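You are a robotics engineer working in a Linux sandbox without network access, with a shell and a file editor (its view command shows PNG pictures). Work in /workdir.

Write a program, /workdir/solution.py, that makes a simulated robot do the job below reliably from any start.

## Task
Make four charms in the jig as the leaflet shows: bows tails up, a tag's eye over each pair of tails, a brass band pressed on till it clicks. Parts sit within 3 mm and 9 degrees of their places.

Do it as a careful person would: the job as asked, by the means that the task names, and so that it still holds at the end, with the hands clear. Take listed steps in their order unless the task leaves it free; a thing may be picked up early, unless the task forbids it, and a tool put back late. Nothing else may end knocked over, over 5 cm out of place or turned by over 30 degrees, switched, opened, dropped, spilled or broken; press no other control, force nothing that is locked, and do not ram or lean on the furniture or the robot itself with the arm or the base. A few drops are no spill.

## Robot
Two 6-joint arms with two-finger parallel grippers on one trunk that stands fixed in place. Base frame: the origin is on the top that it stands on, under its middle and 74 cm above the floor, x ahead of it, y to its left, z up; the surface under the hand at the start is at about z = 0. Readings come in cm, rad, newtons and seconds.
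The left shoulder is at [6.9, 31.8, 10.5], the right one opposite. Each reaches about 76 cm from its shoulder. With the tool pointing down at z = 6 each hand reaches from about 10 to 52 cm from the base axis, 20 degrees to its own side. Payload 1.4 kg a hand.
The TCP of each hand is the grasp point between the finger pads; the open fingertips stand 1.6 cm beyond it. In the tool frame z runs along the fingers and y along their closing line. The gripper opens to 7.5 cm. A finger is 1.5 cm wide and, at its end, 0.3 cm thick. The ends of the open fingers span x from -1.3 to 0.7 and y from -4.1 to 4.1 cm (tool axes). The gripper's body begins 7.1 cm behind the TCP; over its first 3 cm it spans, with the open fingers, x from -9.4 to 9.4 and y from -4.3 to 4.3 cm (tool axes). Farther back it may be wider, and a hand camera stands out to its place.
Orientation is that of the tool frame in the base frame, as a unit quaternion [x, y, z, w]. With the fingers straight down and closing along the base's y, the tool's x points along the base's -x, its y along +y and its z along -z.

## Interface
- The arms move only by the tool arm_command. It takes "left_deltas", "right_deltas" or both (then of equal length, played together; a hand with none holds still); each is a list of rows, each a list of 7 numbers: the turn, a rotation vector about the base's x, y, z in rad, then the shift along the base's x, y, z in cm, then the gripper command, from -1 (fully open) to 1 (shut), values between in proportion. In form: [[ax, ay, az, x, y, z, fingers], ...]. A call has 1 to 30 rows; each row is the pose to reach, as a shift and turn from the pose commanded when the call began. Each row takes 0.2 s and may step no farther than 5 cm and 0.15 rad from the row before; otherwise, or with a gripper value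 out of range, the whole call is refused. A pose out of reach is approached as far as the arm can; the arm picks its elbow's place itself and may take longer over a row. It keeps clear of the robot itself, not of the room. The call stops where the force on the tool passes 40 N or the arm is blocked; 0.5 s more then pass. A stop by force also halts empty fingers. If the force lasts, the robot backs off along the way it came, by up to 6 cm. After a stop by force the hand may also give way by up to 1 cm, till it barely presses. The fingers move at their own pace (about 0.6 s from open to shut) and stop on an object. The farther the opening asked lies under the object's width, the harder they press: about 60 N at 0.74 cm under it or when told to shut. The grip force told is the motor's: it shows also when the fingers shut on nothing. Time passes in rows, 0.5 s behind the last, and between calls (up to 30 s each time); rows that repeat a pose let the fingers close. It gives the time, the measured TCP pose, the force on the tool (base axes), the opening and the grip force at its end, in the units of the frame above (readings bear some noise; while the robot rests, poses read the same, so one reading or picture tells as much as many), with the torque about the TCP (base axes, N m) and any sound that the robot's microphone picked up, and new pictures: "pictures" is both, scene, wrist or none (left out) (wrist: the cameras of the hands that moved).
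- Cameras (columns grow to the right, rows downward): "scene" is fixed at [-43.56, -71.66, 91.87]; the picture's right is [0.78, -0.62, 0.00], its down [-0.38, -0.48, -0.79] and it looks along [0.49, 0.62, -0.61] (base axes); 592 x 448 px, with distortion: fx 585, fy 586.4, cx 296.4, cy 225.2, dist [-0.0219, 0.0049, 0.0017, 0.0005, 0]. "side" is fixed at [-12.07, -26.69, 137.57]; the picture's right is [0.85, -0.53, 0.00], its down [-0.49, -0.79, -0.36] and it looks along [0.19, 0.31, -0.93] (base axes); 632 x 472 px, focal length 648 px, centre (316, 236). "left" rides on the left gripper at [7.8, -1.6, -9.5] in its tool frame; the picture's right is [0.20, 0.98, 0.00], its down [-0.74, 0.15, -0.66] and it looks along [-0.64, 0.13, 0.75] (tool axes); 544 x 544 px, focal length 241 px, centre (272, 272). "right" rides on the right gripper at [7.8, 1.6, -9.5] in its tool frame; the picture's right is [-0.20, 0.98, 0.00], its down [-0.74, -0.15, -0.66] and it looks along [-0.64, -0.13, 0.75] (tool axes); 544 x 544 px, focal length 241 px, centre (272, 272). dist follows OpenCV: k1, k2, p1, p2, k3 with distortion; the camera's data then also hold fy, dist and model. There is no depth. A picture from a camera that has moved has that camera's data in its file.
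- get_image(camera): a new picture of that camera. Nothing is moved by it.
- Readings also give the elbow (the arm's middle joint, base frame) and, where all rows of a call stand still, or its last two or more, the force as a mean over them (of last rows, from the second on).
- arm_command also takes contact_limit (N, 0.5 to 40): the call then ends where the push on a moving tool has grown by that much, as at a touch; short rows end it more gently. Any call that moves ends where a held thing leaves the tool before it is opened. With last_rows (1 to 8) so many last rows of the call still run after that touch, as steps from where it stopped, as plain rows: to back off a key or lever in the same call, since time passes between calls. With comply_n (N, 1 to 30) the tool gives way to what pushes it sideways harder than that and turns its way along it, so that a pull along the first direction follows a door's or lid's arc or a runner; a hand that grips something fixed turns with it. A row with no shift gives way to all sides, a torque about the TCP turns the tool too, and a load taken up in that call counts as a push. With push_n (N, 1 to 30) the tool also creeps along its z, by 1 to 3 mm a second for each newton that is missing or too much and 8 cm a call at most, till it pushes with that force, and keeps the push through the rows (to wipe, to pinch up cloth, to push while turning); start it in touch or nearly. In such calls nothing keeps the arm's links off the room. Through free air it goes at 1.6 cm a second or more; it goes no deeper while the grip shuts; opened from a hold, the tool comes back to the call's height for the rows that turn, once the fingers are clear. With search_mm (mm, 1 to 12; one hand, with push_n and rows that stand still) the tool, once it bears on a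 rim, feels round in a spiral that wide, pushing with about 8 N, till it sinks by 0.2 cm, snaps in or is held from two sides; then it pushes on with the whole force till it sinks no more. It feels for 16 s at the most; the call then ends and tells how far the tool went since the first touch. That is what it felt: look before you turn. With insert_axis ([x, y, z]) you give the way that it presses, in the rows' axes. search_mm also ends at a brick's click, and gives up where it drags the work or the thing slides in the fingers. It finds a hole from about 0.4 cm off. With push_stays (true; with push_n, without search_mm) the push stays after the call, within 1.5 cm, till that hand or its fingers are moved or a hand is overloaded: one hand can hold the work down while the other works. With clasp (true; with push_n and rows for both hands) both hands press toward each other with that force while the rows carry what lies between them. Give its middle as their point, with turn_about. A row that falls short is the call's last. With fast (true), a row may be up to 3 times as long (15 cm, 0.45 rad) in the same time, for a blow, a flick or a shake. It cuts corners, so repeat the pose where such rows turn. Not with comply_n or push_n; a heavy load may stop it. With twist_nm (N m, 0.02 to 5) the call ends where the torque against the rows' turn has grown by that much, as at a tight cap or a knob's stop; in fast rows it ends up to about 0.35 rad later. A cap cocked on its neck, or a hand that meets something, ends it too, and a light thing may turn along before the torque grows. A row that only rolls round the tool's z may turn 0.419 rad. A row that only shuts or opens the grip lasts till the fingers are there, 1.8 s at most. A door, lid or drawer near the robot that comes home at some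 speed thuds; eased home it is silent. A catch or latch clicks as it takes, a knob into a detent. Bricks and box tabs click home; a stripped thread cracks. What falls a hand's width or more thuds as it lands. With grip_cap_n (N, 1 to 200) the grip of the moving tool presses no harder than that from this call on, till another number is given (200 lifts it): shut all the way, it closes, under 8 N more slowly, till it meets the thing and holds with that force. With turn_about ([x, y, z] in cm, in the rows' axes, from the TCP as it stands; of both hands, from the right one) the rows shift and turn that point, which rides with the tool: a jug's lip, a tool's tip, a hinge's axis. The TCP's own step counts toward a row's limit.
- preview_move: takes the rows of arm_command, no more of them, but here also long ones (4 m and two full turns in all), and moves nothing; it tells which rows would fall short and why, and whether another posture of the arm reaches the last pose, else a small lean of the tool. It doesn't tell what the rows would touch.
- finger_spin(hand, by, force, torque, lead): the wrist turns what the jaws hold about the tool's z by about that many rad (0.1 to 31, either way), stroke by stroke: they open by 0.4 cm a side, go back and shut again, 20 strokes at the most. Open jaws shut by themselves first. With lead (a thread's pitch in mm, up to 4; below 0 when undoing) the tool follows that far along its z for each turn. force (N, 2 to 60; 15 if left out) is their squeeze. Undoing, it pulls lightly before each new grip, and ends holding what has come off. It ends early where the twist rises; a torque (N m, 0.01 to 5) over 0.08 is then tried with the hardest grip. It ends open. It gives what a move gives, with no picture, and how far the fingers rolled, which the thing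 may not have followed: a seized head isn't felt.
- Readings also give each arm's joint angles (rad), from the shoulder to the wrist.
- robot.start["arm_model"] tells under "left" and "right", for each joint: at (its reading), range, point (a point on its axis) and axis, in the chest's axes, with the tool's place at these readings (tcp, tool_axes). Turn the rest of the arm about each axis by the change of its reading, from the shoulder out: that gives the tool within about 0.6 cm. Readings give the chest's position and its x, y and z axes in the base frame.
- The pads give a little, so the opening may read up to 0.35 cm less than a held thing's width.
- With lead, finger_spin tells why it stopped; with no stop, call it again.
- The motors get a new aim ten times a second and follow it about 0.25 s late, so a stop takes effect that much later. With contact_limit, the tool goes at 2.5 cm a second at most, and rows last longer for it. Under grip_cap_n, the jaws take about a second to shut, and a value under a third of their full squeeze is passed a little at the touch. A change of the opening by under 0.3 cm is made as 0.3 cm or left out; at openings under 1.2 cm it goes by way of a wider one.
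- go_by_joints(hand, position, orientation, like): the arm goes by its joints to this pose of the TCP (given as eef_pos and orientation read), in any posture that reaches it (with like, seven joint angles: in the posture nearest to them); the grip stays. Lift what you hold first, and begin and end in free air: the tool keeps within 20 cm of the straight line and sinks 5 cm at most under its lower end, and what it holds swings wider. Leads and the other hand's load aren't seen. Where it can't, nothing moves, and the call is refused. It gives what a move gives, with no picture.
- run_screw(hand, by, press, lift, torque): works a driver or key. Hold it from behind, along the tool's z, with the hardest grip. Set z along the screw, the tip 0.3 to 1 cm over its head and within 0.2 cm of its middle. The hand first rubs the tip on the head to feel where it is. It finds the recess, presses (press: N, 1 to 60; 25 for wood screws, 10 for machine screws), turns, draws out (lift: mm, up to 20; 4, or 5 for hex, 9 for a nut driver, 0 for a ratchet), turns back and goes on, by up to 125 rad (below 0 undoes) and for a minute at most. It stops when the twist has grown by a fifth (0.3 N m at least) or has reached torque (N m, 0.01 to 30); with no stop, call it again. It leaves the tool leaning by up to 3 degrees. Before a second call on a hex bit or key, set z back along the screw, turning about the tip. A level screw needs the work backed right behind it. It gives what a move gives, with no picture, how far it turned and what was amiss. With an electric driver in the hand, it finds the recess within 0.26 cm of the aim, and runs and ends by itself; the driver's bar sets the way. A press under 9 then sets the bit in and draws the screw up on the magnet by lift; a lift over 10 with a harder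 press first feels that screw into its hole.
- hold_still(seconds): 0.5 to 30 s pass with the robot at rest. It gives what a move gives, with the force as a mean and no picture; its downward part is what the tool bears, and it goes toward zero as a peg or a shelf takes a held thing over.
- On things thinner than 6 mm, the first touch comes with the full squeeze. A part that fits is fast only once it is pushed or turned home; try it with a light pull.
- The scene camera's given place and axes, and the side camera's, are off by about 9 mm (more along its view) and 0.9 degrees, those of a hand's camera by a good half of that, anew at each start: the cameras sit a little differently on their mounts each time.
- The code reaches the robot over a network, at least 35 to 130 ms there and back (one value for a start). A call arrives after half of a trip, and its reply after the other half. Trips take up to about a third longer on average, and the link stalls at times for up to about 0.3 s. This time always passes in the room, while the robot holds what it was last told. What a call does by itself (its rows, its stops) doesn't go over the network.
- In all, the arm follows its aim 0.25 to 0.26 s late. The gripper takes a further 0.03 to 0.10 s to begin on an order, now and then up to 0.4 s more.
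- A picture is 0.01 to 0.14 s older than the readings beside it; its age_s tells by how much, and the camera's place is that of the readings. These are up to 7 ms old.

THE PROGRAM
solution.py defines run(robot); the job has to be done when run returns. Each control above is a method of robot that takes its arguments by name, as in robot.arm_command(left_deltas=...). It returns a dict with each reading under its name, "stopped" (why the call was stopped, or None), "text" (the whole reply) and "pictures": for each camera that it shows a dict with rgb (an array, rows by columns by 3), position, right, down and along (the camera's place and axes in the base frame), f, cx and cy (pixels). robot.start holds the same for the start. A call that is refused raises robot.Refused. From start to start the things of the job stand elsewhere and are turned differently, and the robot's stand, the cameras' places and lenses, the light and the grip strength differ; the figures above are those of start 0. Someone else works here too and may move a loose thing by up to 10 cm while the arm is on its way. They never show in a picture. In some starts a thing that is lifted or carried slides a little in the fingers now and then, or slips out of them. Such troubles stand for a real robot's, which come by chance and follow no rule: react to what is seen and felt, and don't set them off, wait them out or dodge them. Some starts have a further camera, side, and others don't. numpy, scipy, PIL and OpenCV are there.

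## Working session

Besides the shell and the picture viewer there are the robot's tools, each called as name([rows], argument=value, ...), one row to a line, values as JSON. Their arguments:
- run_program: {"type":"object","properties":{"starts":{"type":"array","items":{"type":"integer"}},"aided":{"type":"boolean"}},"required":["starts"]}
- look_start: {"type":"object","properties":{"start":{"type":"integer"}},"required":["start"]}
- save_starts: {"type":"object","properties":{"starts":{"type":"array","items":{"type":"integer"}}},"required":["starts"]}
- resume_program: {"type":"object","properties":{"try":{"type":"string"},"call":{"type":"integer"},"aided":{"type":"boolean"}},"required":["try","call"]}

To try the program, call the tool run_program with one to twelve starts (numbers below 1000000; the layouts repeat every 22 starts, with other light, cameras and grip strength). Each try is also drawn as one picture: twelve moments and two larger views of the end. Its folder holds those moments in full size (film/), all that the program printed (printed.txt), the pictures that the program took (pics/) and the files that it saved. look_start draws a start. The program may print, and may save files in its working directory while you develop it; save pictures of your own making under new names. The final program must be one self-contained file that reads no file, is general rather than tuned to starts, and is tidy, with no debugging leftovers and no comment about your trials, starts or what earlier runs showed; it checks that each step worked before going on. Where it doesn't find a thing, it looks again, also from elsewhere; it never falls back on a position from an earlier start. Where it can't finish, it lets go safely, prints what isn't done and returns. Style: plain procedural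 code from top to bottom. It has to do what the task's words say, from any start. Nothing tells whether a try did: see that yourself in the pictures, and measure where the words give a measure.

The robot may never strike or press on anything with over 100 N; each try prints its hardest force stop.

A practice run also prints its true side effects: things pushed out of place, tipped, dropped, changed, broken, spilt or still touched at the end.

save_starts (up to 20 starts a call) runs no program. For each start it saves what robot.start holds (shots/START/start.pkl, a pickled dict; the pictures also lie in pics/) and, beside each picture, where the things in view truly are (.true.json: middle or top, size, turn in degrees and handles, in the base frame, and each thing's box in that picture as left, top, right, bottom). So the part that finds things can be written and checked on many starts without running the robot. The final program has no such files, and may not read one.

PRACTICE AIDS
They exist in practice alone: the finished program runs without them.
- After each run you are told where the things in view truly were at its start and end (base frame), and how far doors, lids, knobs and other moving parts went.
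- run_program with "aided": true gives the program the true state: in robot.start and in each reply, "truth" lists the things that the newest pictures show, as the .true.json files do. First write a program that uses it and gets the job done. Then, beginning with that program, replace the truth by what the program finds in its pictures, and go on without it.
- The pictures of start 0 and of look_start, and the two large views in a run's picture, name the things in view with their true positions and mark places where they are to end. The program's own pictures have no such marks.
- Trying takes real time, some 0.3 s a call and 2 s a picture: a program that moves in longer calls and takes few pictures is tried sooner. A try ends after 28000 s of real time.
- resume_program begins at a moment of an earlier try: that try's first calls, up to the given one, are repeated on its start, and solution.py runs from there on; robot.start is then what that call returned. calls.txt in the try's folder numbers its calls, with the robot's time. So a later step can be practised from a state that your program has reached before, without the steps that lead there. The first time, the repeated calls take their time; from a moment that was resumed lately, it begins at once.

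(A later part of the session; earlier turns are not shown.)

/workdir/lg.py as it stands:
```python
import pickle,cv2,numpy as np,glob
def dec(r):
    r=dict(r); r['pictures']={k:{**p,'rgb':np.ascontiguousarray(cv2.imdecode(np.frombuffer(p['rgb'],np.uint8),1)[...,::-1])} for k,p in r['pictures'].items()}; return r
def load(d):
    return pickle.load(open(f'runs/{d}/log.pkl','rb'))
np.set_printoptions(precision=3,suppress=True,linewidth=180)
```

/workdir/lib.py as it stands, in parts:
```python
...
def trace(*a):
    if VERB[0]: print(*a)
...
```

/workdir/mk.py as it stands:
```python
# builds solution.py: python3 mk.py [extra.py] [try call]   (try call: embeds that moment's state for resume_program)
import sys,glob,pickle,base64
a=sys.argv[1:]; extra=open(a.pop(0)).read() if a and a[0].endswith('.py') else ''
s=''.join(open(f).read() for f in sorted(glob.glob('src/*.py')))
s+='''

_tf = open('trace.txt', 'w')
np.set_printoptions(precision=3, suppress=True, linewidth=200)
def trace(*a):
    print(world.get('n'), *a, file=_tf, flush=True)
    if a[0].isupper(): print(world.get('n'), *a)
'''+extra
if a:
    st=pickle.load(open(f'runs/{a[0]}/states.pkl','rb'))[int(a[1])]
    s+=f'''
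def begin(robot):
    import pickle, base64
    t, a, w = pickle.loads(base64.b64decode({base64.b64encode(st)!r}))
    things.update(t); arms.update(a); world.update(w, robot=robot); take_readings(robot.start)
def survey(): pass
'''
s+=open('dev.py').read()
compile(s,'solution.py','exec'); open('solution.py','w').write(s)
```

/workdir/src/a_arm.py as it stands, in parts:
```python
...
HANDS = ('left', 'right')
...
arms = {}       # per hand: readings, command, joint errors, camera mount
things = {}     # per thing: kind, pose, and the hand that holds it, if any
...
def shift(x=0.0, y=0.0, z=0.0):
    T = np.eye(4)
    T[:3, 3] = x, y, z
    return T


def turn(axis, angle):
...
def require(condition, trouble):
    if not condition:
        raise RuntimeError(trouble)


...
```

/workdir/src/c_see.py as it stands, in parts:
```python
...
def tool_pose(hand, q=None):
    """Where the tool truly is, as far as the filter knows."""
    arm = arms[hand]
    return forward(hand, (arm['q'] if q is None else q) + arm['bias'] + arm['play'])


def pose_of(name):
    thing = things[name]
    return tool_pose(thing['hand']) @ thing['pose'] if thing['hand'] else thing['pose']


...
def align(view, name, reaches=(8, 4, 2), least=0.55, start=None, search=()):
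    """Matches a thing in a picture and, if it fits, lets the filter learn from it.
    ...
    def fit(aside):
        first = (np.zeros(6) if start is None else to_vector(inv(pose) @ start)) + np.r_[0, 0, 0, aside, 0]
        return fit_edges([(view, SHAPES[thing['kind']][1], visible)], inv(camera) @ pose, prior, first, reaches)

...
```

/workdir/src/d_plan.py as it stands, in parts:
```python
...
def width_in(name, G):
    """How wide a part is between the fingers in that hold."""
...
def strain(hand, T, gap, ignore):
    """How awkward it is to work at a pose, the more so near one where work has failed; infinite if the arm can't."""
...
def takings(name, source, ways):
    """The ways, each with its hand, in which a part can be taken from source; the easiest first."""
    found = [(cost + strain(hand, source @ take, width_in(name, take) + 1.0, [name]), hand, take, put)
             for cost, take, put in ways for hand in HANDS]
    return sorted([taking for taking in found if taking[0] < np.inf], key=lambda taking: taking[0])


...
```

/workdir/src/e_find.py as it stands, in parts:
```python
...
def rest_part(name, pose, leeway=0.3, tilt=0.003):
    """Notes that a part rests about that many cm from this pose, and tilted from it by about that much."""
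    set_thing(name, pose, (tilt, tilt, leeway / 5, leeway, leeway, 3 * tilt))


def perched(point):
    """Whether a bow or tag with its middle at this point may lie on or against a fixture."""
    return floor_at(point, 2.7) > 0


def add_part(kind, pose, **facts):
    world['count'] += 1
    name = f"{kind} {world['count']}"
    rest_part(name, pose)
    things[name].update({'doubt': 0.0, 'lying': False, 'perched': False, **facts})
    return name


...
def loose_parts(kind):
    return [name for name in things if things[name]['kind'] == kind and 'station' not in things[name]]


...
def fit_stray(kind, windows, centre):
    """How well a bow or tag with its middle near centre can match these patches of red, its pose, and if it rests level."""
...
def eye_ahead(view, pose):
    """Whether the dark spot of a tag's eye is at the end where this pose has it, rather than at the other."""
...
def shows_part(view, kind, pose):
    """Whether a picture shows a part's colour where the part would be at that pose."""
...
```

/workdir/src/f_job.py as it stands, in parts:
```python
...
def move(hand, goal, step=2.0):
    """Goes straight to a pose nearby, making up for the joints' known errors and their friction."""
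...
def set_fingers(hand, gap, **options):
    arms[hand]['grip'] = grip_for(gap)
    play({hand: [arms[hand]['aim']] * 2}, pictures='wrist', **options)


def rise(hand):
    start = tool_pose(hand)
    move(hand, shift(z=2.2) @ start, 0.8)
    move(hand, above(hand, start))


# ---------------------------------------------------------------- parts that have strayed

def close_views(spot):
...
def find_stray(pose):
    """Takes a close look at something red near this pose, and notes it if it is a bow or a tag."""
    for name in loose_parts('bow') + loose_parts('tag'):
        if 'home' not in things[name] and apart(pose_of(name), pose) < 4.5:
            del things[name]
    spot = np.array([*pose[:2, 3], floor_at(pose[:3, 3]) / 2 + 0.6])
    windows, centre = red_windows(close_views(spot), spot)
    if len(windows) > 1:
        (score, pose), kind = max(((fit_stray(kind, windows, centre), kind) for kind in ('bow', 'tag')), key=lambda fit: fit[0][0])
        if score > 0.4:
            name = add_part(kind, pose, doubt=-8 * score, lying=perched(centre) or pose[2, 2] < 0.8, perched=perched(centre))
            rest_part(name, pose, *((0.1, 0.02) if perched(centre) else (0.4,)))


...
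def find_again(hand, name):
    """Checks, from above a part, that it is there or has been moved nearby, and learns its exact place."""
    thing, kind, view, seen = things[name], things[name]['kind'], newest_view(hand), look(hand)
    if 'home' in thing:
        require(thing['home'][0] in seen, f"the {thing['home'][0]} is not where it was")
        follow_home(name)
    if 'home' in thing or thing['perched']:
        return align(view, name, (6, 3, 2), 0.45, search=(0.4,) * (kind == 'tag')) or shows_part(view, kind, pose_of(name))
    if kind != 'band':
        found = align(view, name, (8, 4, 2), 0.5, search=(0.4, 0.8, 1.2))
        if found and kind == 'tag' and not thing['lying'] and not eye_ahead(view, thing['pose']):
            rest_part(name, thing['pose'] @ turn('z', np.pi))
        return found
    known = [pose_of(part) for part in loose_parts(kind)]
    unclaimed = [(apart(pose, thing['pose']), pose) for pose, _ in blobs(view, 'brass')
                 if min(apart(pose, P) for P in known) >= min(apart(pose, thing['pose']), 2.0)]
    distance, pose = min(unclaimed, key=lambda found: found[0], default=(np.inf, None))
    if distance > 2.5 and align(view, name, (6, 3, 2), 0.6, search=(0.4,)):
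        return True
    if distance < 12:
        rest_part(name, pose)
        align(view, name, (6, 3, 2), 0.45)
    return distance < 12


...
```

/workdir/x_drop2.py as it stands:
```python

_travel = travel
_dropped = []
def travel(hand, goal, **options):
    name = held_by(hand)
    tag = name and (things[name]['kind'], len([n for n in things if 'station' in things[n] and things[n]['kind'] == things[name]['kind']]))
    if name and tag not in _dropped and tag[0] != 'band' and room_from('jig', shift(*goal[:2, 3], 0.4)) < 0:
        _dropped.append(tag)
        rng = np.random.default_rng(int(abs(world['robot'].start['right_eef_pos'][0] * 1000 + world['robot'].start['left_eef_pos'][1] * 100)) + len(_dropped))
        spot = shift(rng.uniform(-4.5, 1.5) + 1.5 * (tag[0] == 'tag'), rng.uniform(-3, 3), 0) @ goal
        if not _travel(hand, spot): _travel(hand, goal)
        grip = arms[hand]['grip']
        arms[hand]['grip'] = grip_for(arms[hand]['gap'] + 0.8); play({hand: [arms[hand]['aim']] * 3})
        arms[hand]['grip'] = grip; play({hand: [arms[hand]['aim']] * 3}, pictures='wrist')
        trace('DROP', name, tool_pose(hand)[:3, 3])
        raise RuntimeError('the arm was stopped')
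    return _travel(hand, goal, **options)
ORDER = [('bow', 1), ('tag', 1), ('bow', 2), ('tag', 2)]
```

View /workdir/v/a.png

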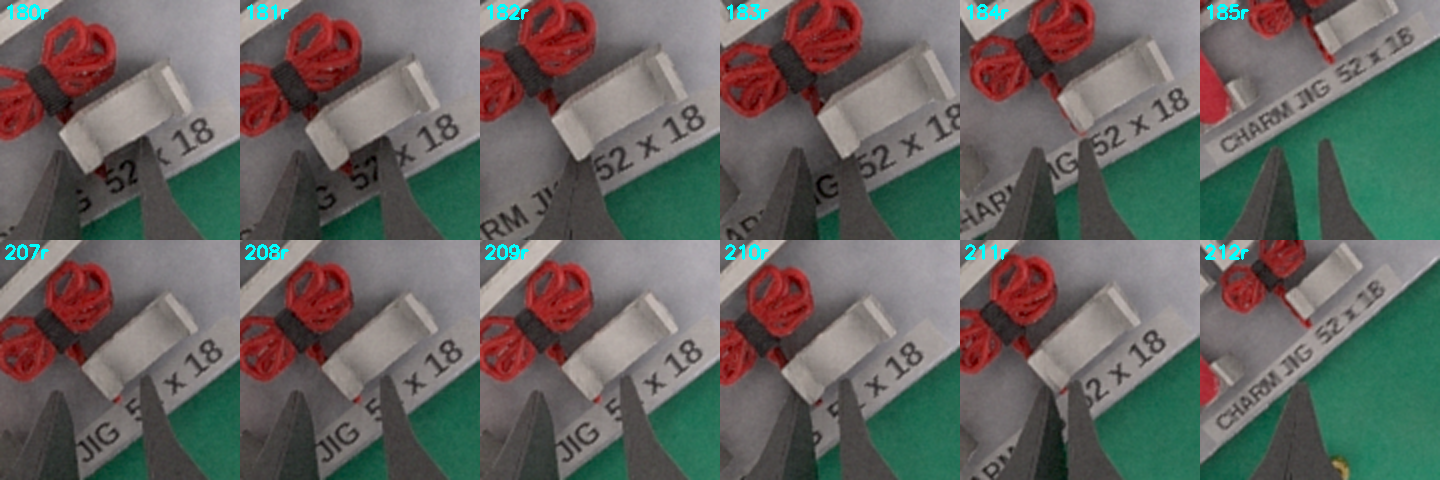

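```bash
cd /workdir && python3 - <<'E'
def sub(f,a,b):
    s=open(f).read(); assert s.count(a)==1,(f,a,s.count(a)); open(f,'w').write(s.replace(a,b))
sub('src/d_plan.py','''    found = [(cost + strain(hand, source @ take, width_in(name, take) + 1.0, [name]), hand, take, put)
             for cost, take, put in ways for hand in HANDS]
''','''    slacks = (0.0, 1.0) if things[name]['perched'] else (1.0,)
    found = [(cost + max(strain(hand, source @ take, width_in(name, take) + slack, [name]) for slack in slacks),
              hand, take, put) for cost, take, put in ways for hand in HANDS]
''')
sub('src/f_job.py','''def rise(hand):
    start = tool_pose(hand)
    move(hand, shift(z=2.2) @ start, 0.8)
''','''def rise(hand):
    """Draws the hand up; shut fingers let go if what they hold does not come along."""
    start = tool_pose(hand)
    move(hand, shift(z=2.2) @ start, 0.8)
    if arms[hand]['grip'] > 0.9 and (tool_pose(hand) - start)[2, 3] < 0.8:
        trace('CAUGHT', (tool_pose(hand) - start)[2, 3])
        set_fingers(hand, arms[hand]['gap'] + 1.0)
''')
sub('src/f_job.py','''        (score, pose), kind = max(((fit_stray(kind, windows, centre), kind) for kind in ('bow', 'tag')), key=lambda fit: fit[0][0])
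        if score > 0.4:
            name = add_part(kind, pose, doubt=-8 * score, lying=perched(centre) or pose[2, 2] < 0.8, perched=perched(centre))
            rest_part(name, pose, *((0.1, 0.02) if perched(centre) else (0.4,)))
''','''        fits = {kind: fit_stray(kind, windows, centre) for kind in ('bow', 'tag')}
        kind = max(fits, key=lambda kind: fits[kind][0])
        score, pose, level = fits[kind]
        if score > 0.4:
            name = add_part(kind, pose, doubt=-8 * score, lying=not level or pose[2, 2] < 0.8, perched=perched(centre))
            rest_part(name, pose, 0.1 if perched(centre) else 0.4, 0.003 if level else 0.02)
''')
sub('src/f_job.py','''    if 'home' in thing or thing['perched']:
        return align(view, name, (6, 3, 2), 0.45, search=(0.4,) * (kind == 'tag')) or shows_part(view, kind, pose_of(name))
    if kind != 'band':
        found = align(view, name, (8, 4, 2), 0.5, search=(0.4, 0.8, 1.2))
        if found and kind == 'tag' and not thing['lying'] and not eye_ahead(view, thing['pose']):
            rest_part(name, thing['pose'] @ turn('z', np.pi))
        return found
    known''','''    if 'home' in thing or thing['perched']:
        found = align(view, name, (6, 3, 2), 0.45, search=(0.4,) * (kind == 'tag')) or shows_part(view, kind, pose_of(name))
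    else:
        found = align(view, name, (8, 4, 2), 0.5, search=(0.4, 0.8, 1.2))
    if found and kind == 'tag' and not ('home' in thing or thing['lying'] or eye_ahead(view, thing['pose'])):
        rest_part(name, thing['pose'] @ turn('z', np.pi), 0.15)
    return found


def find_band_again(view, name):
    """Finds a band where it was, or else the nearest one that is not known to be another."""
    thing = things[name]
    known''')
sub('src/f_job.py','''    if 'home' in thing:
        require(thing['home'][0] in seen''','''    if kind == 'band' and 'home' not in thing:
        return find_band_again(view, name)
    if 'home' in thing:
        require(thing['home'][0] in seen''')
sub('src/f_job.py',"known = [pose_of(part) for part in loose_parts(kind)]","known = [pose_of(part) for part in loose_parts('band')]")
E
cat > g35.py <<'E'
# least rise after the first lift of a pick, over the runs given
from lg import *
import sys
out=[]
for d in sys.argv[1:]:
    L=load(d)
    for k in range(2,len(L)-1):
        for h in ('left','right'):
            r=L[k][1].get(h+'_deltas')
            if r and 'grip_cap_n' in L[k][1]:
                out.append((round(L[k+1][2][h+'_eef_pos'][2]-L[k][2][h+'_eef_pos'][2],2),d,k))
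out.sort(); print(len(out),out[:8])
E
python3 g35.py $(cd runs; ls -d 024_start*) | cut -c1-400; sed -n '/^def find_again/,/^def still_there/p' src/f_job.py
```

```text
145 [(0.28, '024_start120', 20), (1.77, '024_start110', 214), (1.83, '024_start112', 139), (1.84, '024_start112', 105), (1.84, '024_start112', 178), (1.85, '024_start117', 212), (1.87, '024_start116', 118), (1.89, '024_start111', 218)]
def find_again(hand, name):
    """Checks, from above a part, that it is there or has been moved nearby, and learns its exact place."""
    thing, kind, view, seen = things[name], things[name]['kind'], newest_view(hand), look(hand)
    if kind == 'band' and 'home' not in thing:
        return find_band_again(view, name)
    if 'home' in thing:
        require(thing['home'][0] in seen, f"the {thing['home'][0]} is not where it was")
        follow_home(name)
    if 'home' in thing or thing['perched']:
        found = align(view, name, (6, 3, 2), 0.45, search=(0.4,) * (kind == 'tag')) or shows_part(view, kind, pose_of(name))
    else:
        found = align(view, name, (8, 4, 2), 0.5, search=(0.4, 0.8, 1.2))
    if found and kind == 'tag' and not ('home' in thing or thing['lying'] or eye_ahead(view, thing['pose'])):
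        rest_part(name, thing['pose'] @ turn('z', np.pi), 0.15)
    return found


def find_band_again(view, name):
    """Finds a band where it was, or else the nearest one that is not known to be another."""
    thing = things[name]
    known = [pose_of(part) for part in loose_parts('band')]
    unclaimed = [(apart(pose, thing['pose']), pose) for pose, _ in blobs(view, 'brass')
                 if min(apart(pose, P) for P in known) >= min(apart(pose, thing['pose']), 2.0)]
    distance, pose = min(unclaimed, key=lambda found: found[0], default=(np.inf, None))
    if distance > 2.5 and align(view, name, (6, 3, 2), 0.6, search=(0.4,)):
        return True
    if distance < 12:
        rest_part(name, pose)
        align(view, name, (6, 3, 2), 0.45)
    return distance < 12


def still_there(hand, name, seen):
```

```bash
cd /workdir && python3 mk.py && python3 -c "import ast;ast.parse(open('solution.py').read())" && python3 -m pyflakes solution.py 2>/dev/null | head
```

```text
(no output)
```

run_program(starts=[122,123,124,125,126,127,128,129,130,131,132,133], aided=true)

```text
start 122: the program ran to its end; ended at 431 s after 298 calls; force stops 0; side effects: none; picture: runs/026_start122/film.png
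truly, at the start (base frame, cm): stiff-tailed bow middle [11.3, 13.4, 2.8], turned -91.0 degrees; blank tag middle [30.5, -37.6, 2.0], turned -13.0 degrees; stiff-tailed bow middle [11.2, 6.2, 2.8], turned -91.0 degrees; blank tag middle [29.5, -41.9, 2.0], turned -13.0 degrees; stiff-tailed bow middle [17.7, 13.3, 2.8], turned -91.0 degrees; blank tag middle [28.6, -46.2, 2.0], turned -13.0 degrees; stiff-tailed bow middle [17.6, 6.1, 2.8], turned -91.0 degrees; blank tag middle [27.6, -50.4, 2.0], turned -13.0 degrees; brass crimp band middle [36.2, -6.6, 0.5], turned 168.0 degrees; brass crimp band middle [21.2, -62.8, 0.5], turned 169.0 degrees; brass crimp band middle [25.0, -18.9, 1.3], turned -177.0 degrees; brass crimp band middle [2.0, -53.0, 0.5], turned -68.0 degrees; tag rest middle [32.0, -44.7, 0.9], turned -103.0 degrees; leaflet middle [54.8, -11.9, 13.3], turned -90.0 degrees; red cord cone middle [63.6, 27.0, 8.4], turned -90.0 degrees; bow holder middle [14.4, 9.7, 0.8], turned -91.0 degrees
truly, at the end (base frame, cm): stiff-tailed bow middle [26.9, -25.0, 2.8], turned -90.0 degrees; blank tag middle [25.0, -5.1, 2.8], turned 0.0 degrees; stiff-tailed bow middle [26.9, -11.7, 2.8], turned -90.0 degrees; blank tag middle [25.0, -11.7, 2.8], turned -1.0 degrees; stiff-tailed bow middle [26.9, -18.3, 2.8], turned 90.0 degrees; blank tag middle [25.0, -18.3, 2.8], turned 0.0 degrees; stiff-tailed bow middle [26.9, -5.1, 2.8], turned -90.0 degrees; blank tag middle [25.1, -24.9, 2.8], turned -1.0 degrees; brass crimp band middle [26.9, -11.7, 3.5], turned 131.0 degrees; brass crimp band middle [26.9, -25.0, 3.5], turned -100.0 degrees; brass crimp band middle [26.9, -5.1, 3.5], turned 175.0 degrees; brass crimp band middle [26.9, -18.3, 3.5], turned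 48.0 degrees; tag rest middle [32.0, -44.7, 0.9], turned -103.0 degrees; bow holder middle [14.4, 9.7, 0.8], turned -91.0 degrees; red cord cone middle [63.6, 27.0, 8.4], turned -90.0 degrees
19 RELAY band 12
26 TROUBLE bow 0 the band is not where it was
calls 299 real 1912 cpu 39

start 123: the program ran to its end; ended at 398 s after 288 calls; force stops 0; side effects: none; picture: runs/026_start123/film.png
truly, at the start (base frame, cm): stiff-tailed bow middle [30.3, 56.3, 2.8], turned -123.0 degrees; blank tag middle [12.8, -4.4, 2.0], turned -4.0 degrees; stiff-tailed bow middle [26.4, 50.2, 2.8], turned -123.0 degrees; blank tag middle [12.5, -8.8, 2.0], turned -4.0 degrees; stiff-tailed bow middle [35.7, 52.8, 2.8], turned -123.0 degrees; blank tag middle [12.2, -13.2, 2.0], turned -4.0 degrees; stiff-tailed bow middle [31.8, 46.7, 2.8], turned -123.0 degrees; blank tag middle [11.9, -17.6, 2.0], turned -4.0 degrees; brass crimp band middle [42.0, -12.3, 0.5], turned 44.0 degrees; brass crimp band middle [41.2, 20.8, 0.5], turned -4.0 degrees; brass crimp band middle [27.5, -0.7, 0.5], turned 139.0 degrees; bow holder middle [31.1, 51.5, 0.8], turned -123.0 degrees; box of crimp bands middle [63.6, -24.0, 4.0], turned -96.0 degrees; tag rest middle [15.3, -11.2, 0.9], turned -94.0 degrees; leaflet middle [55.4, 12.0, 13.3], turned -86.0 degrees; red cord cone middle [63.6, 62.0, 8.4], turned -90.0 degrees
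truly, at the end (base frame, cm): stiff-tailed bow middle [26.9, 10.2, 2.8], turned -90.0 degrees; blank tag middle [25.0, 23.3, 2.8], turned 0.0 degrees; stiff-tailed bow middle [26.9, 16.7, 2.8], turned -90.0 degrees; blank tag middle [25.1, 29.9, 2.8], turned 0.0 degrees; stiff-tailed bow middle [26.9, 23.3, 2.8], turned -90.0 degrees; blank tag middle [25.0, 16.7, 2.8], turned 1.0 degrees; stiff-tailed bow middle [26.9, 29.8, 2.8], turned -90.0 degrees; blank tag middle [25.0, 10.2, 2.8], turned 1.0 degrees; brass crimp band middle [26.9, 10.2, 3.5], turned 35.0 degrees; brass crimp band middle [26.9, 16.7, 3.5], turned -126.0 degrees; brass crimp band middle [26.9, 29.8, 3.5], turned 71.0 degrees; brass crimp band middle [26.9, 23.3, 3.5], turned -175.0 degrees; bow holder middle [31.1, 51.5, 0.8], turned -123.0 degrees; dish middle [27.1, -81.0, 1.3], turned 0.0 degrees; tag rest middle [15.3, -11.2, 0.9], turned -94.0 degrees
14 GONE band 13
15 REPLAN band 13
22 RELAY band 13
calls 289 real 1821 cpu 39

start 124: the program ran to its end; ended at 475 s after 318 calls; force stops 0; side effects: none; picture: runs/026_start124/film.png
truly, at the start (base frame, cm): stiff-tailed bow middle [11.4, 51.9, 2.8], turned -108.0 degrees; blank tag middle [14.2, -5.1, 2.0], turned -20.0 degrees; blank tag middle [12.7, -9.2, 2.0], turned -20.0 degrees; stiff-tailed bow middle [17.5, 49.9, 2.8], turned -108.0 degrees; blank tag middle [11.2, -13.4, 2.0], turned -20.0 degrees; stiff-tailed bow middle [15.3, 43.1, 2.8], turned -108.0 degrees; blank tag middle [9.7, -17.5, 2.0], turned -20.0 degrees; brass crimp band middle [32.6, 16.9, 0.5], turned -68.0 degrees; leaflet middle [49.0, 20.7, 13.3], turned -96.0 degrees; box of crimp bands middle [58.6, -24.0,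 4.0], turned -96.0 degrees; tag rest middle [14.8, -12.3, 0.9], turned -110.0 degrees; bow holder middle [13.4, 47.5, 0.8], turned -108.0 degrees; red cord cone middle [58.6, 62.0, 8.4], turned -90.0 degrees
truly, at the end (base frame, cm): blank tag middle [20.0, 29.9, 2.8], turned 0.0 degrees; blank tag middle [20.0, 23.3, 2.8], turned 1.0 degrees; blank tag middle [20.0, 16.7, 2.8], turned 0.0 degrees; stiff-tailed bow middle [21.9, 29.9, 2.8], turned -90.0 degrees; blank tag middle [20.0, 10.2, 2.8], turned 0.0 degrees; bow holder middle [13.3, 47.3, 0.8], turned -108.0 degrees; tape measure middle [8.6, -82.2, 0.9], turned -90.0 degrees; dish middle [22.1, -81.0, 1.3], turned 0.0 degrees; tag rest middle [14.8, -12.3, 0.9], turned -110.0 degrees
52 LYING band 16
53 REPLAN band 16
223 RELAY band 16
232 LYING band 16
233 REPLAN band 16
242 RELAY band 16
251 LYING band 16
252 REPLAN band 16
259 RELAY band 16
calls 319 real 2043 cpu 60

start 125: the program ran to its end; ended at 378 s after 277 calls; force stops 0; side effects: none; picture: runs/026_start125/film.png
truly, at the start (base frame, cm): stiff-tailed bow middle [11.8, 19.1, 2.8], turned -127.0 degrees; blank tag middle [22.2, -27.4, 2.0], turned -1.0 degrees; stiff-tailed bow middle [7.4, 13.4, 2.8], turned -127.0 degrees; blank tag middle [22.1, -31.8, 2.0], turned -1.0 degrees; stiff-tailed bow middle [16.9, 15.2, 2.8], turned -127.0 degrees; blank tag middle [22.0, -36.2, 2.0], turned -1.0 degrees; stiff-tailed bow middle [12.5, 9.5, 2.8], turned -127.0 degrees; blank tag middle [21.9, -40.6, 2.0], turned -1.0 degrees; brass crimp band middle [32.7, -14.3, 0.5], turned 95.0 degrees; brass crimp band middle [40.7, -39.1, 0.5], turned 13.0 degrees; brass crimp band middle [38.4, -26.0, 0.5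], turned -61.0 degrees; brass crimp band middle [34.5, 2.0, 0.5], turned -2.0 degrees; tag rest middle [25.1, -34.1, 0.9], turned -91.0 degrees; red cord cone middle [63.6, 37.0, 8.4], turned -90.0 degrees; leaflet middle [58.1, -8.5, 13.3], turned -91.0 degrees; box of crimp bands middle [63.6, -49.0, 4.0], turned -96.0 degrees
truly, at the end (base frame, cm): stiff-tailed bow middle [26.9, -14.9, 2.8], turned 90.0 degrees; blank tag middle [25.0, -8.3, 2.8], turned -1.0 degrees; stiff-tailed bow middle [26.9, -8.3, 2.8], turned -90.0 degrees; blank tag middle [25.0, -1.7, 2.8], turned 0.0 degrees; stiff-tailed bow middle [26.9, 5.0, 2.8], turned -90.0 degrees; blank tag middle [25.1, -14.9, 2.8], turned 1.0 degrees; stiff-tailed bow middle [26.9, -1.7, 2.8], turned -90.0 degrees; blank tag middle [25.0, 5.0, 2.8], turned 0.0 degrees; brass crimp band middle [26.9, -1.7, 3.5], turned 82.0 degrees; brass crimp band middle [26.9, 5.0, 3.5], turned 10.0 degrees; brass crimp band middle [26.9, -8.3, 3.5], turned -47.0 degrees; brass crimp band middle [26.9, -14.9, 3.5], turned 12.0 degrees; tag rest middle [25.1, -34.1, 0.9], turned -91.0 degrees; bow holder middle [12.2, 14.3, 0.8], turned -127.0 degrees; red cord cone middle [63.6, 37.0, 8.4], turned -90.0 degrees
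134 BLOCKED bow 1 0 [ 0.014 -0.006  0.602] 0.0 0.0
calls 278 real 1807 cpu 38

start 126: the program ran to its end; ended at 405 s after 305 calls; force stops 0; side effects: none; picture: runs/026_start126/film.png
truly, at the start (base frame, cm): stiff-tailed bow middle [12.4, 19.6, 2.8], turned -127.0 degrees; blank tag middle [19.1, -39.7, 2.0], turned -7.0 degrees; stiff-tailed bow middle [8.1, 13.8, 2.8], turned -127.0 degrees; blank tag middle [18.6, -44.1, 2.0], turned -7.0 degrees; stiff-tailed bow middle [17.5, 15.7, 2.8], turned -127.0 degrees; blank tag middle [18.0, -48.4, 2.0], turned -7.0 degrees; stiff-tailed bow middle [13.2, 10.0, 2.8], turned -127.0 degrees; blank tag middle [17.5, -52.8, 2.0], turned -7.0 degrees; brass crimp band middle [28.6, -18.8, 1.3], turned -165.0 degrees; brass crimp band middle [33.8, -42.8, 0.5], turned 34.0 degrees; brass crimp band middle [34.6, -50.5, 0.5], turned -27.0 degrees; brass crimp band middle [34.7, -23.3, 0.5], turned 178.0 degrees; leaflet middle [52.2, -26.8, 13.3], turned -99.0 degrees; red cord cone middle [63.6, 27.0, 8.4], turned -90.0 degrees; tag rest middle [21.3, -46.6, 0.9], turned -97.0 degrees; bow holder middle [12.8, 14.8, 0.8], turned -127.0 degrees
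truly, at the end (base frame, cm): stiff-tailed bow middle [26.9, -24.9, 2.8], turned 90.0 degrees; blank tag middle [25.0, -11.7, 2.8], turned 0.0 degrees; stiff-tailed bow middle [26.9, -18.3, 2.8], turned -90.0 degrees; blank tag middle [25.0, -5.1, 2.8], turned -1.0 degrees; stiff-tailed bow middle [26.9, -5.1, 2.8], turned -90.0 degrees; blank tag middle [25.0, -18.3, 2.8], turned 0.0 degrees; stiff-tailed bow middle [26.9, -11.7, 2.8], turned -89.0 degrees; blank tag middle [25.0, -24.9, 2.8], turned 0.0 degrees; brass crimp band middle [26.9, -11.7, 3.5], turned -154.0 degrees; brass crimp band middle [26.9, -18.3, 3.5], turned 95.0 degrees; brass crimp band middle [26.9, -24.9, 3.5], turned 6.0 degrees; brass crimp band middle [26.9, -5.1, 3.5], turned 177.0 degrees; tag rest middle [21.3, -46.6, 0.9], turned -97.0 degrees; bow holder middle [12.8, 14.8, 0.8], turned -127.0 degrees; red cord cone middle [63.6, 27.0, 8.4], turned -90.0 degrees
18 RELAY band 13
25 TROUBLE bow 0 the band is not where it was
132 BLOCKED bow 2 0.3 [0.141 0.006 0.662] -0.0 -0.0
calls 306 real 1843 cpu 39

start 127: the program ran to its end; ended at 415 s after 297 calls; force stops 0; side effects: none; picture: runs/026_start127/film.png
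truly, at the start (base frame, cm): stiff-tailed bow middle [15.8, 50.7, 2.8], turned -121.0 degrees; blank tag middle [23.6, -6.9, 2.0], turned 0.0 degrees; stiff-tailed bow middle [12.1, 44.6, 2.8], turned -121.0 degrees; blank tag middle [23.6, -11.3, 2.0], turned 0.0 degrees; stiff-tailed bow middle [21.3, 47.5, 2.8], turned -121.0 degrees; blank tag middle [23.6, -15.7, 2.0], turned 0.0 degrees; stiff-tailed bow middle [17.6, 41.3, 2.8], turned -121.0 degrees; blank tag middle [23.6, -20.1, 2.0], turned 0.0 degrees; brass crimp band middle [28.7, -0.7, 0.5], turned -35.0 degrees; brass crimp band middle [13.6, -21.0, 0.5], turned -34.0 degrees; brass crimp band middle [32.4, -8.4, 1.3], turned -92.0 degrees; brass crimp band middle [16.8, -11.1, 0.5], turned -162.0 degrees; bow holder middle [16.7, 46.0, 0.8], turned -121.0 degrees; tag rest middle [26.6, -13.5, 0.9], turned -90.0 degrees; box of crimp bands middle [63.6, -29.0, 4.0], turned -96.0 degrees; leaflet middle [49.6, 12.7, 13.3], turned -80.0 degrees
truly, at the end (base frame, cm): stiff-tailed bow middle [26.9, 5.2, 2.8], turned 90.0 degrees; blank tag middle [25.0, 24.9, 2.8], turned 0.0 degrees; stiff-tailed bow middle [26.9, 18.3, 2.8], turned 90.0 degrees; blank tag middle [25.0, 18.3, 2.8], turned 2.0 degrees; stiff-tailed bow middle [26.9, 11.6, 2.8], turned -90.0 degrees; blank tag middle [25.0, 5.1, 2.8], turned 1.0 degrees; stiff-tailed bow middle [26.9, 24.9, 2.8], turned -90.0 degrees; blank tag middle [25.0, 11.7, 2.8], turned -1.0 degrees; brass crimp band middle [26.9, 24.9, 3.5], turned 48.0 degrees; brass crimp band middle [26.9, 5.2, 3.5], turned -63.0 degrees; brass crimp band middle [26.9, 11.6, 3.5], turned -152.0 degrees; brass crimp band middle [26.9, 18.3, 3.5], turned -57.0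 degrees; bow holder middle [16.7, 46.0, 0.8], turned -121.0 degrees; tag rest middle [26.6, -13.5, 0.9], turned -90.0 degrees; dish middle [27.1, -86.0, 1.3], turned 0.0 degrees
19 RELAY band 17
calls 298 real 1881 cpu 42

start 128: the program ran to its end; ended at 453 s after 312 calls; force stops 0; side effects: none; picture: runs/026_start128/film.png
truly, at the start (base frame, cm): stiff-tailed bow middle [19.8, 36.3, 2.8], turned -107.0 degrees; blank tag middle [34.2, -18.1, 2.0], turned -16.0 degrees; stiff-tailed bow middle [17.7, 29.4, 2.8], turned -107.0 degrees; blank tag middle [33.0, -22.3, 2.0], turned -16.0 degrees; stiff-tailed bow middle [25.9, 34.4, 2.8], turned -107.0 degrees; blank tag middle [31.8, -26.5, 2.0], turned -16.0 degrees; stiff-tailed bow middle [23.8, 27.5, 2.8], turned -107.0 degrees; blank tag middle [30.6, -30.8, 2.0], turned -16.0 degrees; brass crimp band middle [30.0, -12.4, 0.5], turned 81.0 degrees; brass crimp band middle [25.9, -9.2, 1.3], turned 10.0 degrees; brass crimp band middle [16.2, 11.2, 0.5], turned 9.0 degrees; brass crimp band middle [17.6, -21.2, 0.5], turned 174.0 degrees; tag rest middle [35.3, -25.2, 0.9], turned -106.0 degrees; leaflet middle [49.9, 12.3, 13.3], turned -107.0 degrees; bow holder middle [21.8, 31.9, 0.8], turned -107.0 degrees; box of crimp bands middle [63.6, -39.0, 4.0], turned -96.0 degrees
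truly, at the end (base frame, cm): stiff-tailed bow middle [26.9, 1.6, 2.8], turned -90.0 degrees; blank tag middle [25.0, -4.9, 2.8], turned 0.0 degrees; stiff-tailed bow middle [26.9, -4.8, 2.8], turned -90.0 degrees; blank tag middle [25.0, 1.7, 2.8], turned -1.0 degrees; stiff-tailed bow middle [26.9, 14.9, 2.8], turned -90.0 degrees; blank tag middle [25.0, 8.4, 2.8], turned 0.0 degrees; stiff-tailed bow middle [26.9, 8.4, 2.8], turned -90.0 degrees; blank tag middle [25.1, 14.9, 2.8], turned -1.0 degrees; brass crimp band middle [26.9, 8.4, 3.5], turned -23.0 degrees; brass crimp band middle [26.9, 14.9, 3.5], turned -85.0 degrees; brass crimp band middle [26.9, 1.6, 3.5], turned 54.0 degrees; brass crimp band middle [26.9, -4.8, 3.5], turned -171.0 degrees; bow holder middle [21.8, 31.9, 0.8], turned -107.0 degrees; tag rest middle [35.3, -25.2, 0.9], turned -106.0 degrees
20 RELAY band 15
calls 313 real 1992 cpu 43

start 129: the program ran to its end; ended at 404 s after 291 calls; force stops 0; side effects: none; picture: runs/026_start129/film.png
truly, at the start (base frame, cm): stiff-tailed bow middle [17.8, 44.1, 2.8], turned -80.0 degrees; blank tag middle [28.6, -10.3, 2.0], turned 6.0 degrees; stiff-tailed bow middle [19.1, 37.0, 2.8], turned -80.0 degrees; blank tag middle [29.1, -14.7, 2.0], turned 6.0 degrees; stiff-tailed bow middle [24.1, 45.2, 2.8], turned -80.0 degrees; blank tag middle [29.6, -19.1, 2.0], turned 6.0 degrees; stiff-tailed bow middle [25.4, 38.1, 2.8], turned -80.0 degrees; blank tag middle [30.0, -23.5, 2.0], turned 6.0 degrees; brass crimp band middle [8.6, -11.1, 0.5], turned 46.0 degrees; brass crimp band middle [25.3, 11.0, 1.3], turned -69.0 degrees; brass crimp band middle [24.2, 7.8, 1.3], turned 162.0 degrees; leaflet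 middle [49.4, 26.8, 13.3], turned -86.0 degrees; tag rest middle [32.3, -16.6, 0.9], turned -84.0 degrees; box of crimp bands middle [63.6, -29.0, 4.0], turned -96.0 degrees; bow holder middle [21.6, 41.1, 0.8], turned -80.0 degrees; red cord cone middle [63.6, 57.0, 8.4], turned -90.0 degrees
truly, at the end (base frame, cm): stiff-tailed bow middle [26.9, 11.6, 2.8], turned -90.0 degrees; blank tag middle [25.0, 24.9, 2.8], turned 0.0 degrees; stiff-tailed bow middle [26.9, 5.1, 2.8], turned -90.0 degrees; blank tag middle [25.1, 18.3, 2.8], turned 1.0 degrees; stiff-tailed bow middle [26.9, 18.3, 2.8], turned -90.0 degrees; blank tag middle [25.1, 5.1, 2.8], turned 0.0 degrees; stiff-tailed bow middle [26.9, 24.9, 2.8], turned -90.0 degrees; blank tag middle [25.0, 11.7, 2.8], turned -1.0 degrees; brass crimp band middle [26.9, 5.1, 3.5], turned 50.0 degrees; brass crimp band middle [26.9, 24.9, 3.5], turned -69.0 degrees; brass crimp band middle [26.9, 11.6, 3.5], turned -12.0 degrees; brass crimp band middle [26.9, 18.3, 3.5], turned 145.0 degrees; bow holder middle [21.6, 41.0, 0.8], turned -80.0 degrees; tag rest middle [32.3, -16.6, 0.9], turned -84.0 degrees; leaflet middle [49.4, 26.8, 13.3], turned -86.0 degrees; dish middle [27.1, -86.0, 1.3], turned 0.0 degrees
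19 RELAY band 15
34 RELAY band 16
calls 292 real 1862 cpu 42

start 130: the program ran to its end; ended at 386 s after 279 calls; force stops 0; side effects: none; picture: runs/026_start130/film.png
truly, at the start (base frame, cm): stiff-tailed bow middle [14.0, 46.1, 2.8], turned -56.0 degrees; blank tag middle [19.5, -5.7, 2.0], turned -13.0 degrees; stiff-tailed bow middle [18.0, 40.1, 2.8], turned -56.0 degrees; blank tag middle [18.5, -10.0, 2.0], turned -13.0 degrees; stiff-tailed bow middle [19.3, 49.7, 2.8], turned -56.0 degrees; blank tag middle [17.5, -14.2, 2.0], turned -13.0 degrees; stiff-tailed bow middle [23.3, 43.7, 2.8], turned -56.0 degrees; blank tag middle [16.5, -18.5, 2.0], turned -13.0 degrees; brass crimp band middle [40.6, 8.1, 0.5], turned 35.0 degrees; brass crimp band middle [35.2, -13.7, 0.5], turned -104.0 degrees; brass crimp band middle [30.7, -32.7, 0.5], turned -2.0 degrees; box of crimp bands middle [63.6, -29.0, 4.0], turned -96.0 degrees; tag rest middle [20.9, -12.8, 0.9], turned -103.0 degrees; bow holder middle [18.6, 44.9, 0.8], turned -56.0 degrees; leaflet middle [54.4, 5.2, 13.3], turned -91.0 degrees; red cord cone middle [63.6, 57.0, 8.4], turned -90.0 degrees
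truly, at the end (base frame, cm): stiff-tailed bow middle [26.9, 11.8, 2.8], turned -90.0 degrees; blank tag middle [25.1, 24.9, 2.8], turned 0.0 degrees; blank tag middle [25.1, 18.3, 2.8], turned 1.0 degrees; stiff-tailed bow middle [26.9, 18.3, 2.8], turned -90.0 degrees; blank tag middle [25.0, 11.7, 2.8], turned 1.0 degrees; blank tag middle [25.0, 5.1, 2.8], turned 0.0 degrees; bow holder middle [18.6, 44.9, 0.8], turned -56.0 degrees; tag rest middle [20.9, -12.8, 0.9], turned -103.0 degrees; dish middle [27.1, -86.0, 1.3], turned 0.0 degrees
50 GONE band 16
51 REPLAN band 16
calls 280 real 1797 cpu 40

start 131: the program ran to its end; ended at 420 s after 294 calls; force stops 0; side effects: none; picture: runs/026_start131/film.png
truly, at the start (base frame, cm): stiff-tailed bow middle [12.5, 48.0, 2.8], turned -66.0 degrees; blank tag middle [26.7, -10.5, 2.0], turned 13.0 degrees; stiff-tailed bow middle [15.4, 41.5, 2.8], turned -66.0 degrees; blank tag middle [27.7, -14.8, 2.0], turned 13.0 degrees; stiff-tailed bow middle [18.3, 50.6, 2.8], turned -66.0 degrees; blank tag middle [28.7, -19.1, 2.0], turned 13.0 degrees; stiff-tailed bow middle [21.3, 44.1, 2.8], turned -66.0 degrees; blank tag middle [29.8, -23.4, 2.0], turned 13.0 degrees; brass crimp band middle [19.6, 12.3, 0.6], turned 92.0 degrees; brass crimp band middle [12.5, 21.2, 0.5], turned 179.0 degrees; brass crimp band middle [13.9, 11.1, 0.5], turned -69.0 degrees; brass crimp band middle [15.6, -24.7, 0.5], turned 139.0 degrees; leaflet middle [46.4, 22.6, 13.3], turned -89.0 degrees; tag rest middle [31.1, -16.2, 0.9], turned -77.0 degrees; bow holder middle [16.9, 46.0, 0.8], turned -66.0 degrees; box of crimp bands middle [63.6, -29.0, 4.0], turned -96.0 degrees
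truly, at the end (base frame, cm): stiff-tailed bow middle [26.9, 11.8, 2.8], turned -90.0 degrees; blank tag middle [25.0, 24.9, 2.8], turned 1.0 degrees; stiff-tailed bow middle [26.9, 5.1, 2.8], turned -90.0 degrees; blank tag middle [25.0, 18.4, 2.8], turned 0.0 degrees; blank tag middle [25.0, 5.1, 2.8], turned -1.0 degrees; blank tag middle [25.0, 11.8, 2.8], turned 1.0 degrees; brass crimp band middle [26.9, 24.9, 3.5], turned 39.0 degrees; brass crimp band middle [26.9, 5.1, 3.5], turned -180.0 degrees; brass crimp band middle [26.9, 18.3, 3.5], turned -8.0 degrees; brass crimp band middle [26.9, 11.8, 3.5], turned 110.0 degrees; bow holder middle [16.9, 46.0, 0.8], turned -66.0 degrees; tag rest middle [31.1, -16.2, 0.9], turned -77.0 degrees; leaflet middle [46.4, 22.6, 13.3], turned -89.0 degrees; dish middle [27.1, -86.0, 1.3], turned 0.0 degrees
14 LYING band 16
15 REPLAN band 16
23 RELAY band 16
calls 295 real 1920 cpu 41

start 132: the program ran to its end; ended at 365 s after 270 calls; force stops 0; side effects: none; picture: runs/026_start132/film.png
truly, at the start (base frame, cm): stiff-tailed bow middle [15.5, 41.3, 2.8], turned -50.0 degrees; blank tag middle [17.6, -4.5, 2.0], turned -32.0 degrees; stiff-tailed bow middle [20.0, 35.8, 2.8], turned -50.0 degrees; blank tag middle [15.3, -8.3, 2.0], turned -32.0 degrees; stiff-tailed bow middle [20.4, 45.4, 2.8], turned -50.0 degrees; blank tag middle [12.9, -12.0, 2.0], turned -32.0 degrees; stiff-tailed bow middle [25.0, 39.9, 2.8], turned -50.0 degrees; blank tag middle [10.6, -15.7, 2.0], turned -32.0 degrees; brass crimp band middle [26.2, -7.4, 1.3], turned -97.0 degrees; brass crimp band middle [39.4, 14.2, 0.5], turned 19.0 degrees; brass crimp band middle [37.3, 3.7, 0.5], turned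 178.0 degrees; bow holder middle [20.2, 40.6, 0.8], turned -50.0 degrees; box of crimp bands middle [63.6, -29.0, 4.0], turned -96.0 degrees; tag rest middle [16.7, -11.7, 0.9], turned -122.0 degrees
truly, at the end (base frame, cm): stiff-tailed bow middle [26.9, 5.2, 2.8], turned -90.0 degrees; blank tag middle [25.0, 25.0, 2.8], turned 0.0 degrees; stiff-tailed bow middle [26.9, 11.7, 2.8], turned -90.0 degrees; blank tag middle [25.0, 18.4, 2.8], turned 0.0 degrees; stiff-tailed bow middle [26.9, 24.9, 2.8], turned -90.0 degrees; blank tag middle [25.0, 11.7, 2.8], turned 0.0 degrees; stiff-tailed bow middle [26.9, 18.3, 2.8], turned -90.0 degrees; blank tag middle [25.0, 5.1, 2.8], turned 0.0 degrees; brass crimp band middle [26.9, 11.7, 3.5], turned -22.0 degrees; brass crimp band middle [26.9, 5.2, 3.5], turned -159.0 degrees; brass crimp band middle [26.9, 24.9, 3.5], turned 49.0 degrees; brass crimp band middle [26.9, 18.3, 3.5], turned -153.0 degrees; bow holder middle [20.2, 40.6, 0.8], turned -50.0 degrees; tag rest middle [16.7, -11.7, 0.9], turned -122.0 degrees; dish middle [27.1, -86.0, 1.3], turned 0.0 degrees
calls 271 real 1673 cpu 41

start 133: the program ran to its end; ended at 428 s after 303 calls; force stops 0; side effects: none; picture: runs/026_start133/film.png
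truly, at the start (base frame, cm): stiff-tailed bow middle [13.5, 44.7, 2.8], turned -74.0 degrees; blank tag middle [19.8, -11.0, 2.0], turned 17.0 degrees; stiff-tailed bow middle [15.4, 37.8, 2.8], turned -74.0 degrees; blank tag middle [21.1, -15.2, 2.0], turned 17.0 degrees; stiff-tailed bow middle [19.6, 46.5, 2.8], turned -74.0 degrees; blank tag middle [22.5, -19.4, 2.0], turned 17.0 degrees; stiff-tailed bow middle [21.6, 39.5, 2.8], turned -74.0 degrees; blank tag middle [23.8, -23.6, 2.0], turned 17.0 degrees; brass crimp band middle [39.2, -9.4, 0.5], turned -51.0 degrees; brass crimp band middle [34.7, 10.6, 0.5], turned 48.0 degrees; brass crimp band middle [33.3, 15.7, 0.5], turned -9.0 degrees; leaflet middle [52.3, 21.0, 13.3], turned -84.0 degrees; tag rest middle [24.7, -16.4, 0.9], turned -73.0 degrees; box of crimp bands middle [63.6, -29.0, 4.0], turned -96.0 degrees; bow holder middle [17.5, 42.1, 0.8], turned -74.0 degrees; red cord cone middle [63.6, 57.0, 8.4], turned -90.0 degrees
truly, at the end (base frame, cm): stiff-tailed bow middle [26.9, 11.8, 2.8], turned -90.0 degrees; blank tag middle [25.0, 24.9, 2.8], turned 0.0 degrees; stiff-tailed bow middle [26.9, 5.0, 2.8], turned -90.0 degrees; blank tag middle [25.1, 18.3, 2.8], turned -1.0 degrees; stiff-tailed bow middle [26.9, 18.3, 2.8], turned -90.0 degrees; blank tag middle [25.0, 11.7, 2.8], turned 1.0 degrees; stiff-tailed bow middle [26.9, 24.9, 2.8], turned -90.0 degrees; blank tag middle [25.0, 5.1, 2.8], turned -2.0 degrees; brass crimp band middle [26.9, 5.0, 3.5], turned -51.0 degrees; brass crimp band middle [26.9, 24.9, 3.5], turned 8.0 degrees; bow holder middle [17.5, 42.1, 0.8], turned -74.0 degrees; tag rest middle [24.7, -16.4, 0.9], turned -73.0 degrees; tape measure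 middle [13.6, -87.2, 0.9], turned -90.0 degrees; dish middle [27.1, -86.0, 1.3], turned 0.0 degrees
227 GONE band 16
228 TROUBLE band 2 the band is not where it was
calls 304 real 1887 cpu 38
```

```bash
cd /workdir && cat evt.py | head -40; python3 evt.py $(cd runs; ls -d 026_start*) 2>&1 | cut -c1-220 | head -40; grep -c "pressed.*True" runs/026_start*/trace.txt | tr '\n' ' '
```

```text
# places at which a thing shows up anew while no hand holds it
import sys
from lg import *
for d in sys.argv[1:]:
    L=load(d); known=[]; out=[]; cnt={}
    for k,(m,kw,r) in enumerate(L):
        if 'truth' not in r or 'left_eef_pos' not in r: continue
        for t in r['truth']:
            n=t['name'].split()[-1]; c=np.array(t.get('centre',t.get('top')))
            if any(np.linalg.norm(c-r[h+'_eef_pos'])<4.5 and r[h+'_finger_force']>3 and r[h+'_finger_gap']>0.05 for h in('left','right')): continue
            if any(a==n and np.linalg.norm(c-b)<0.6 for a,b in known): continue
            known.append((n,c)); cnt[n]=cnt.get(n,0)+1
            near=any(np.linalg.norm(c-r[h+'_eef_pos'])<4.5 for h in('left','right'))
            if cnt[n]>(4 if n in('bow','tag','band') else 1) and not(near and t['tilt']<12 and c[2]>2.5): out.append(f"{k}:{n}{c.tolist()} t{t['tilt']}{' near' if near else ''}")
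    print(d,len(L),'; '.join(out[:8]))
026_start122 299 23:band[33.1, -14.6, 0.5] t0 near
026_start123 289 14:band[25.0, 20.2, 1.3] t0; 26:band[35.1, 22.9, 0.5] t0 near
026_start124 319 228:band[29.7, 12.3, 0.6] t90 near; 247:band[30.4, 7.1, 0.6] t90 near
026_start125 278 
026_start126 306 22:band[34.8, -15.5, 0.5] t0 near
026_start127 298 23:band[33.1, 9.9, 0.5] t0 near
026_start128 313 25:band[33.5, 5.0, 0.5] t0 near
026_start129 292 24:band[33.3, 14.7, 0.5] t0 near; 38:band[33.4, 9.7, 0.5] t0 near
026_start130 280 50:band[40.7, 9.3, 0.5] t0; 51:band[41.3, 17.6, 0.5] t0
026_start131 295 29:band[16.5, 17.1, 0.5] t0 near
026_start132 271 
026_start133 304 226:band[39.7, -8.7, 0.5] t1; 227:band[43.0, -4.8, 0.5] t0
runs/026_start122/trace.txt:4 runs/026_start123/trace.txt:4 runs/026_start124/trace.txt:4 runs/026_start125/trace.txt:4 runs/026_start126/trace.txt:4 runs/026_start127/trace.txt:4 runs/026_start128/trace.txt:4 runs/026_start129/trace.txt:4 runs/026_start130/trace.txt:4 runs/026_start131/trace.txt:4 runs/026_start132/trace.txt:4 runs/026_start133/trace.txt:4 
```

View /workdir/runs/026_start124/film.png

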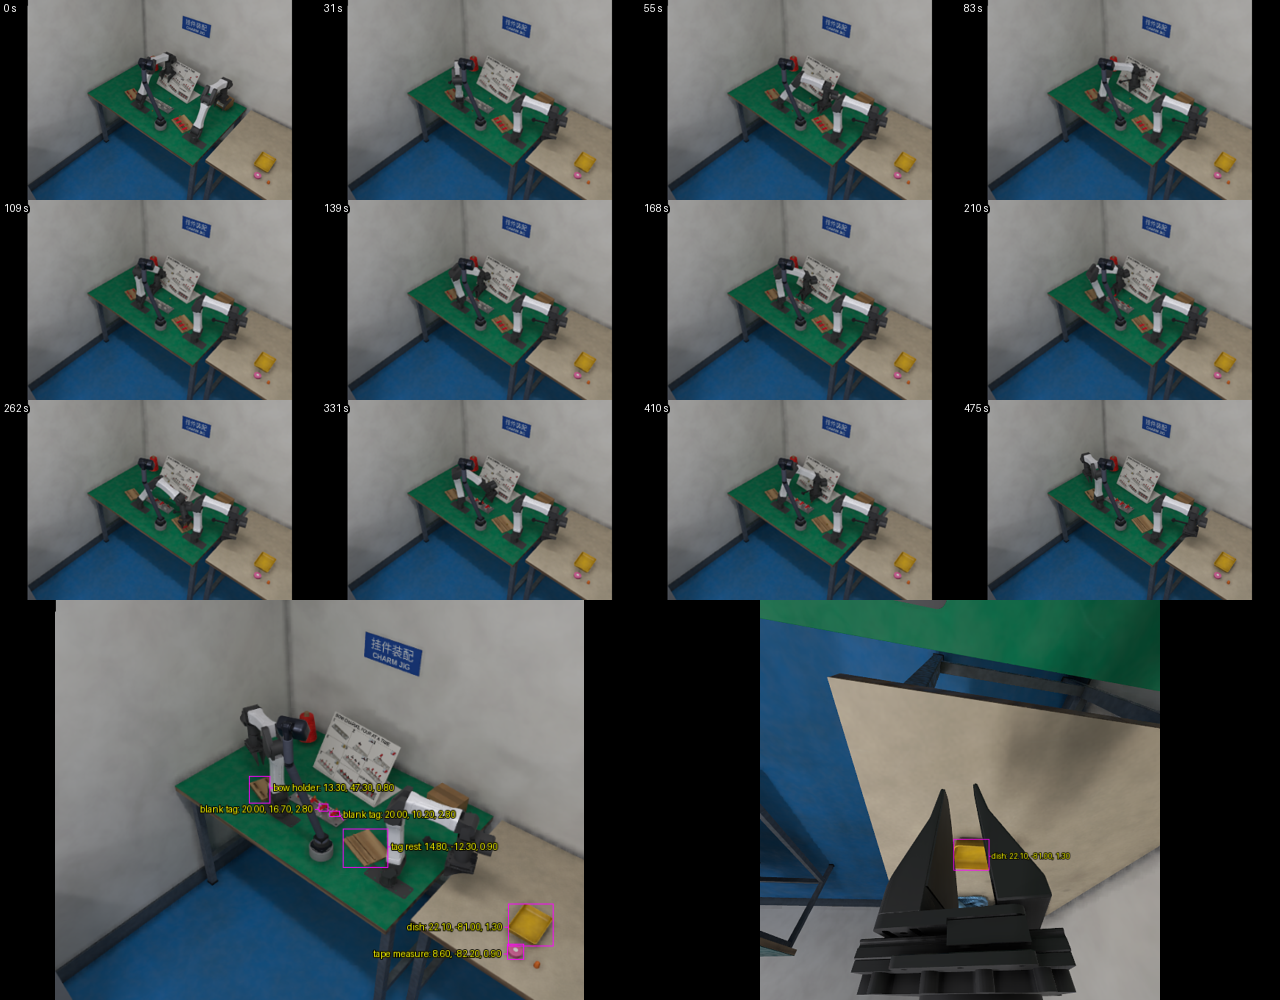

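```bash
cd /workdir && cp -r src old/src_026 && cp solution.py old/solution_026.py && python3 mk.py x_drop2.py
```

```text
(no output)
```

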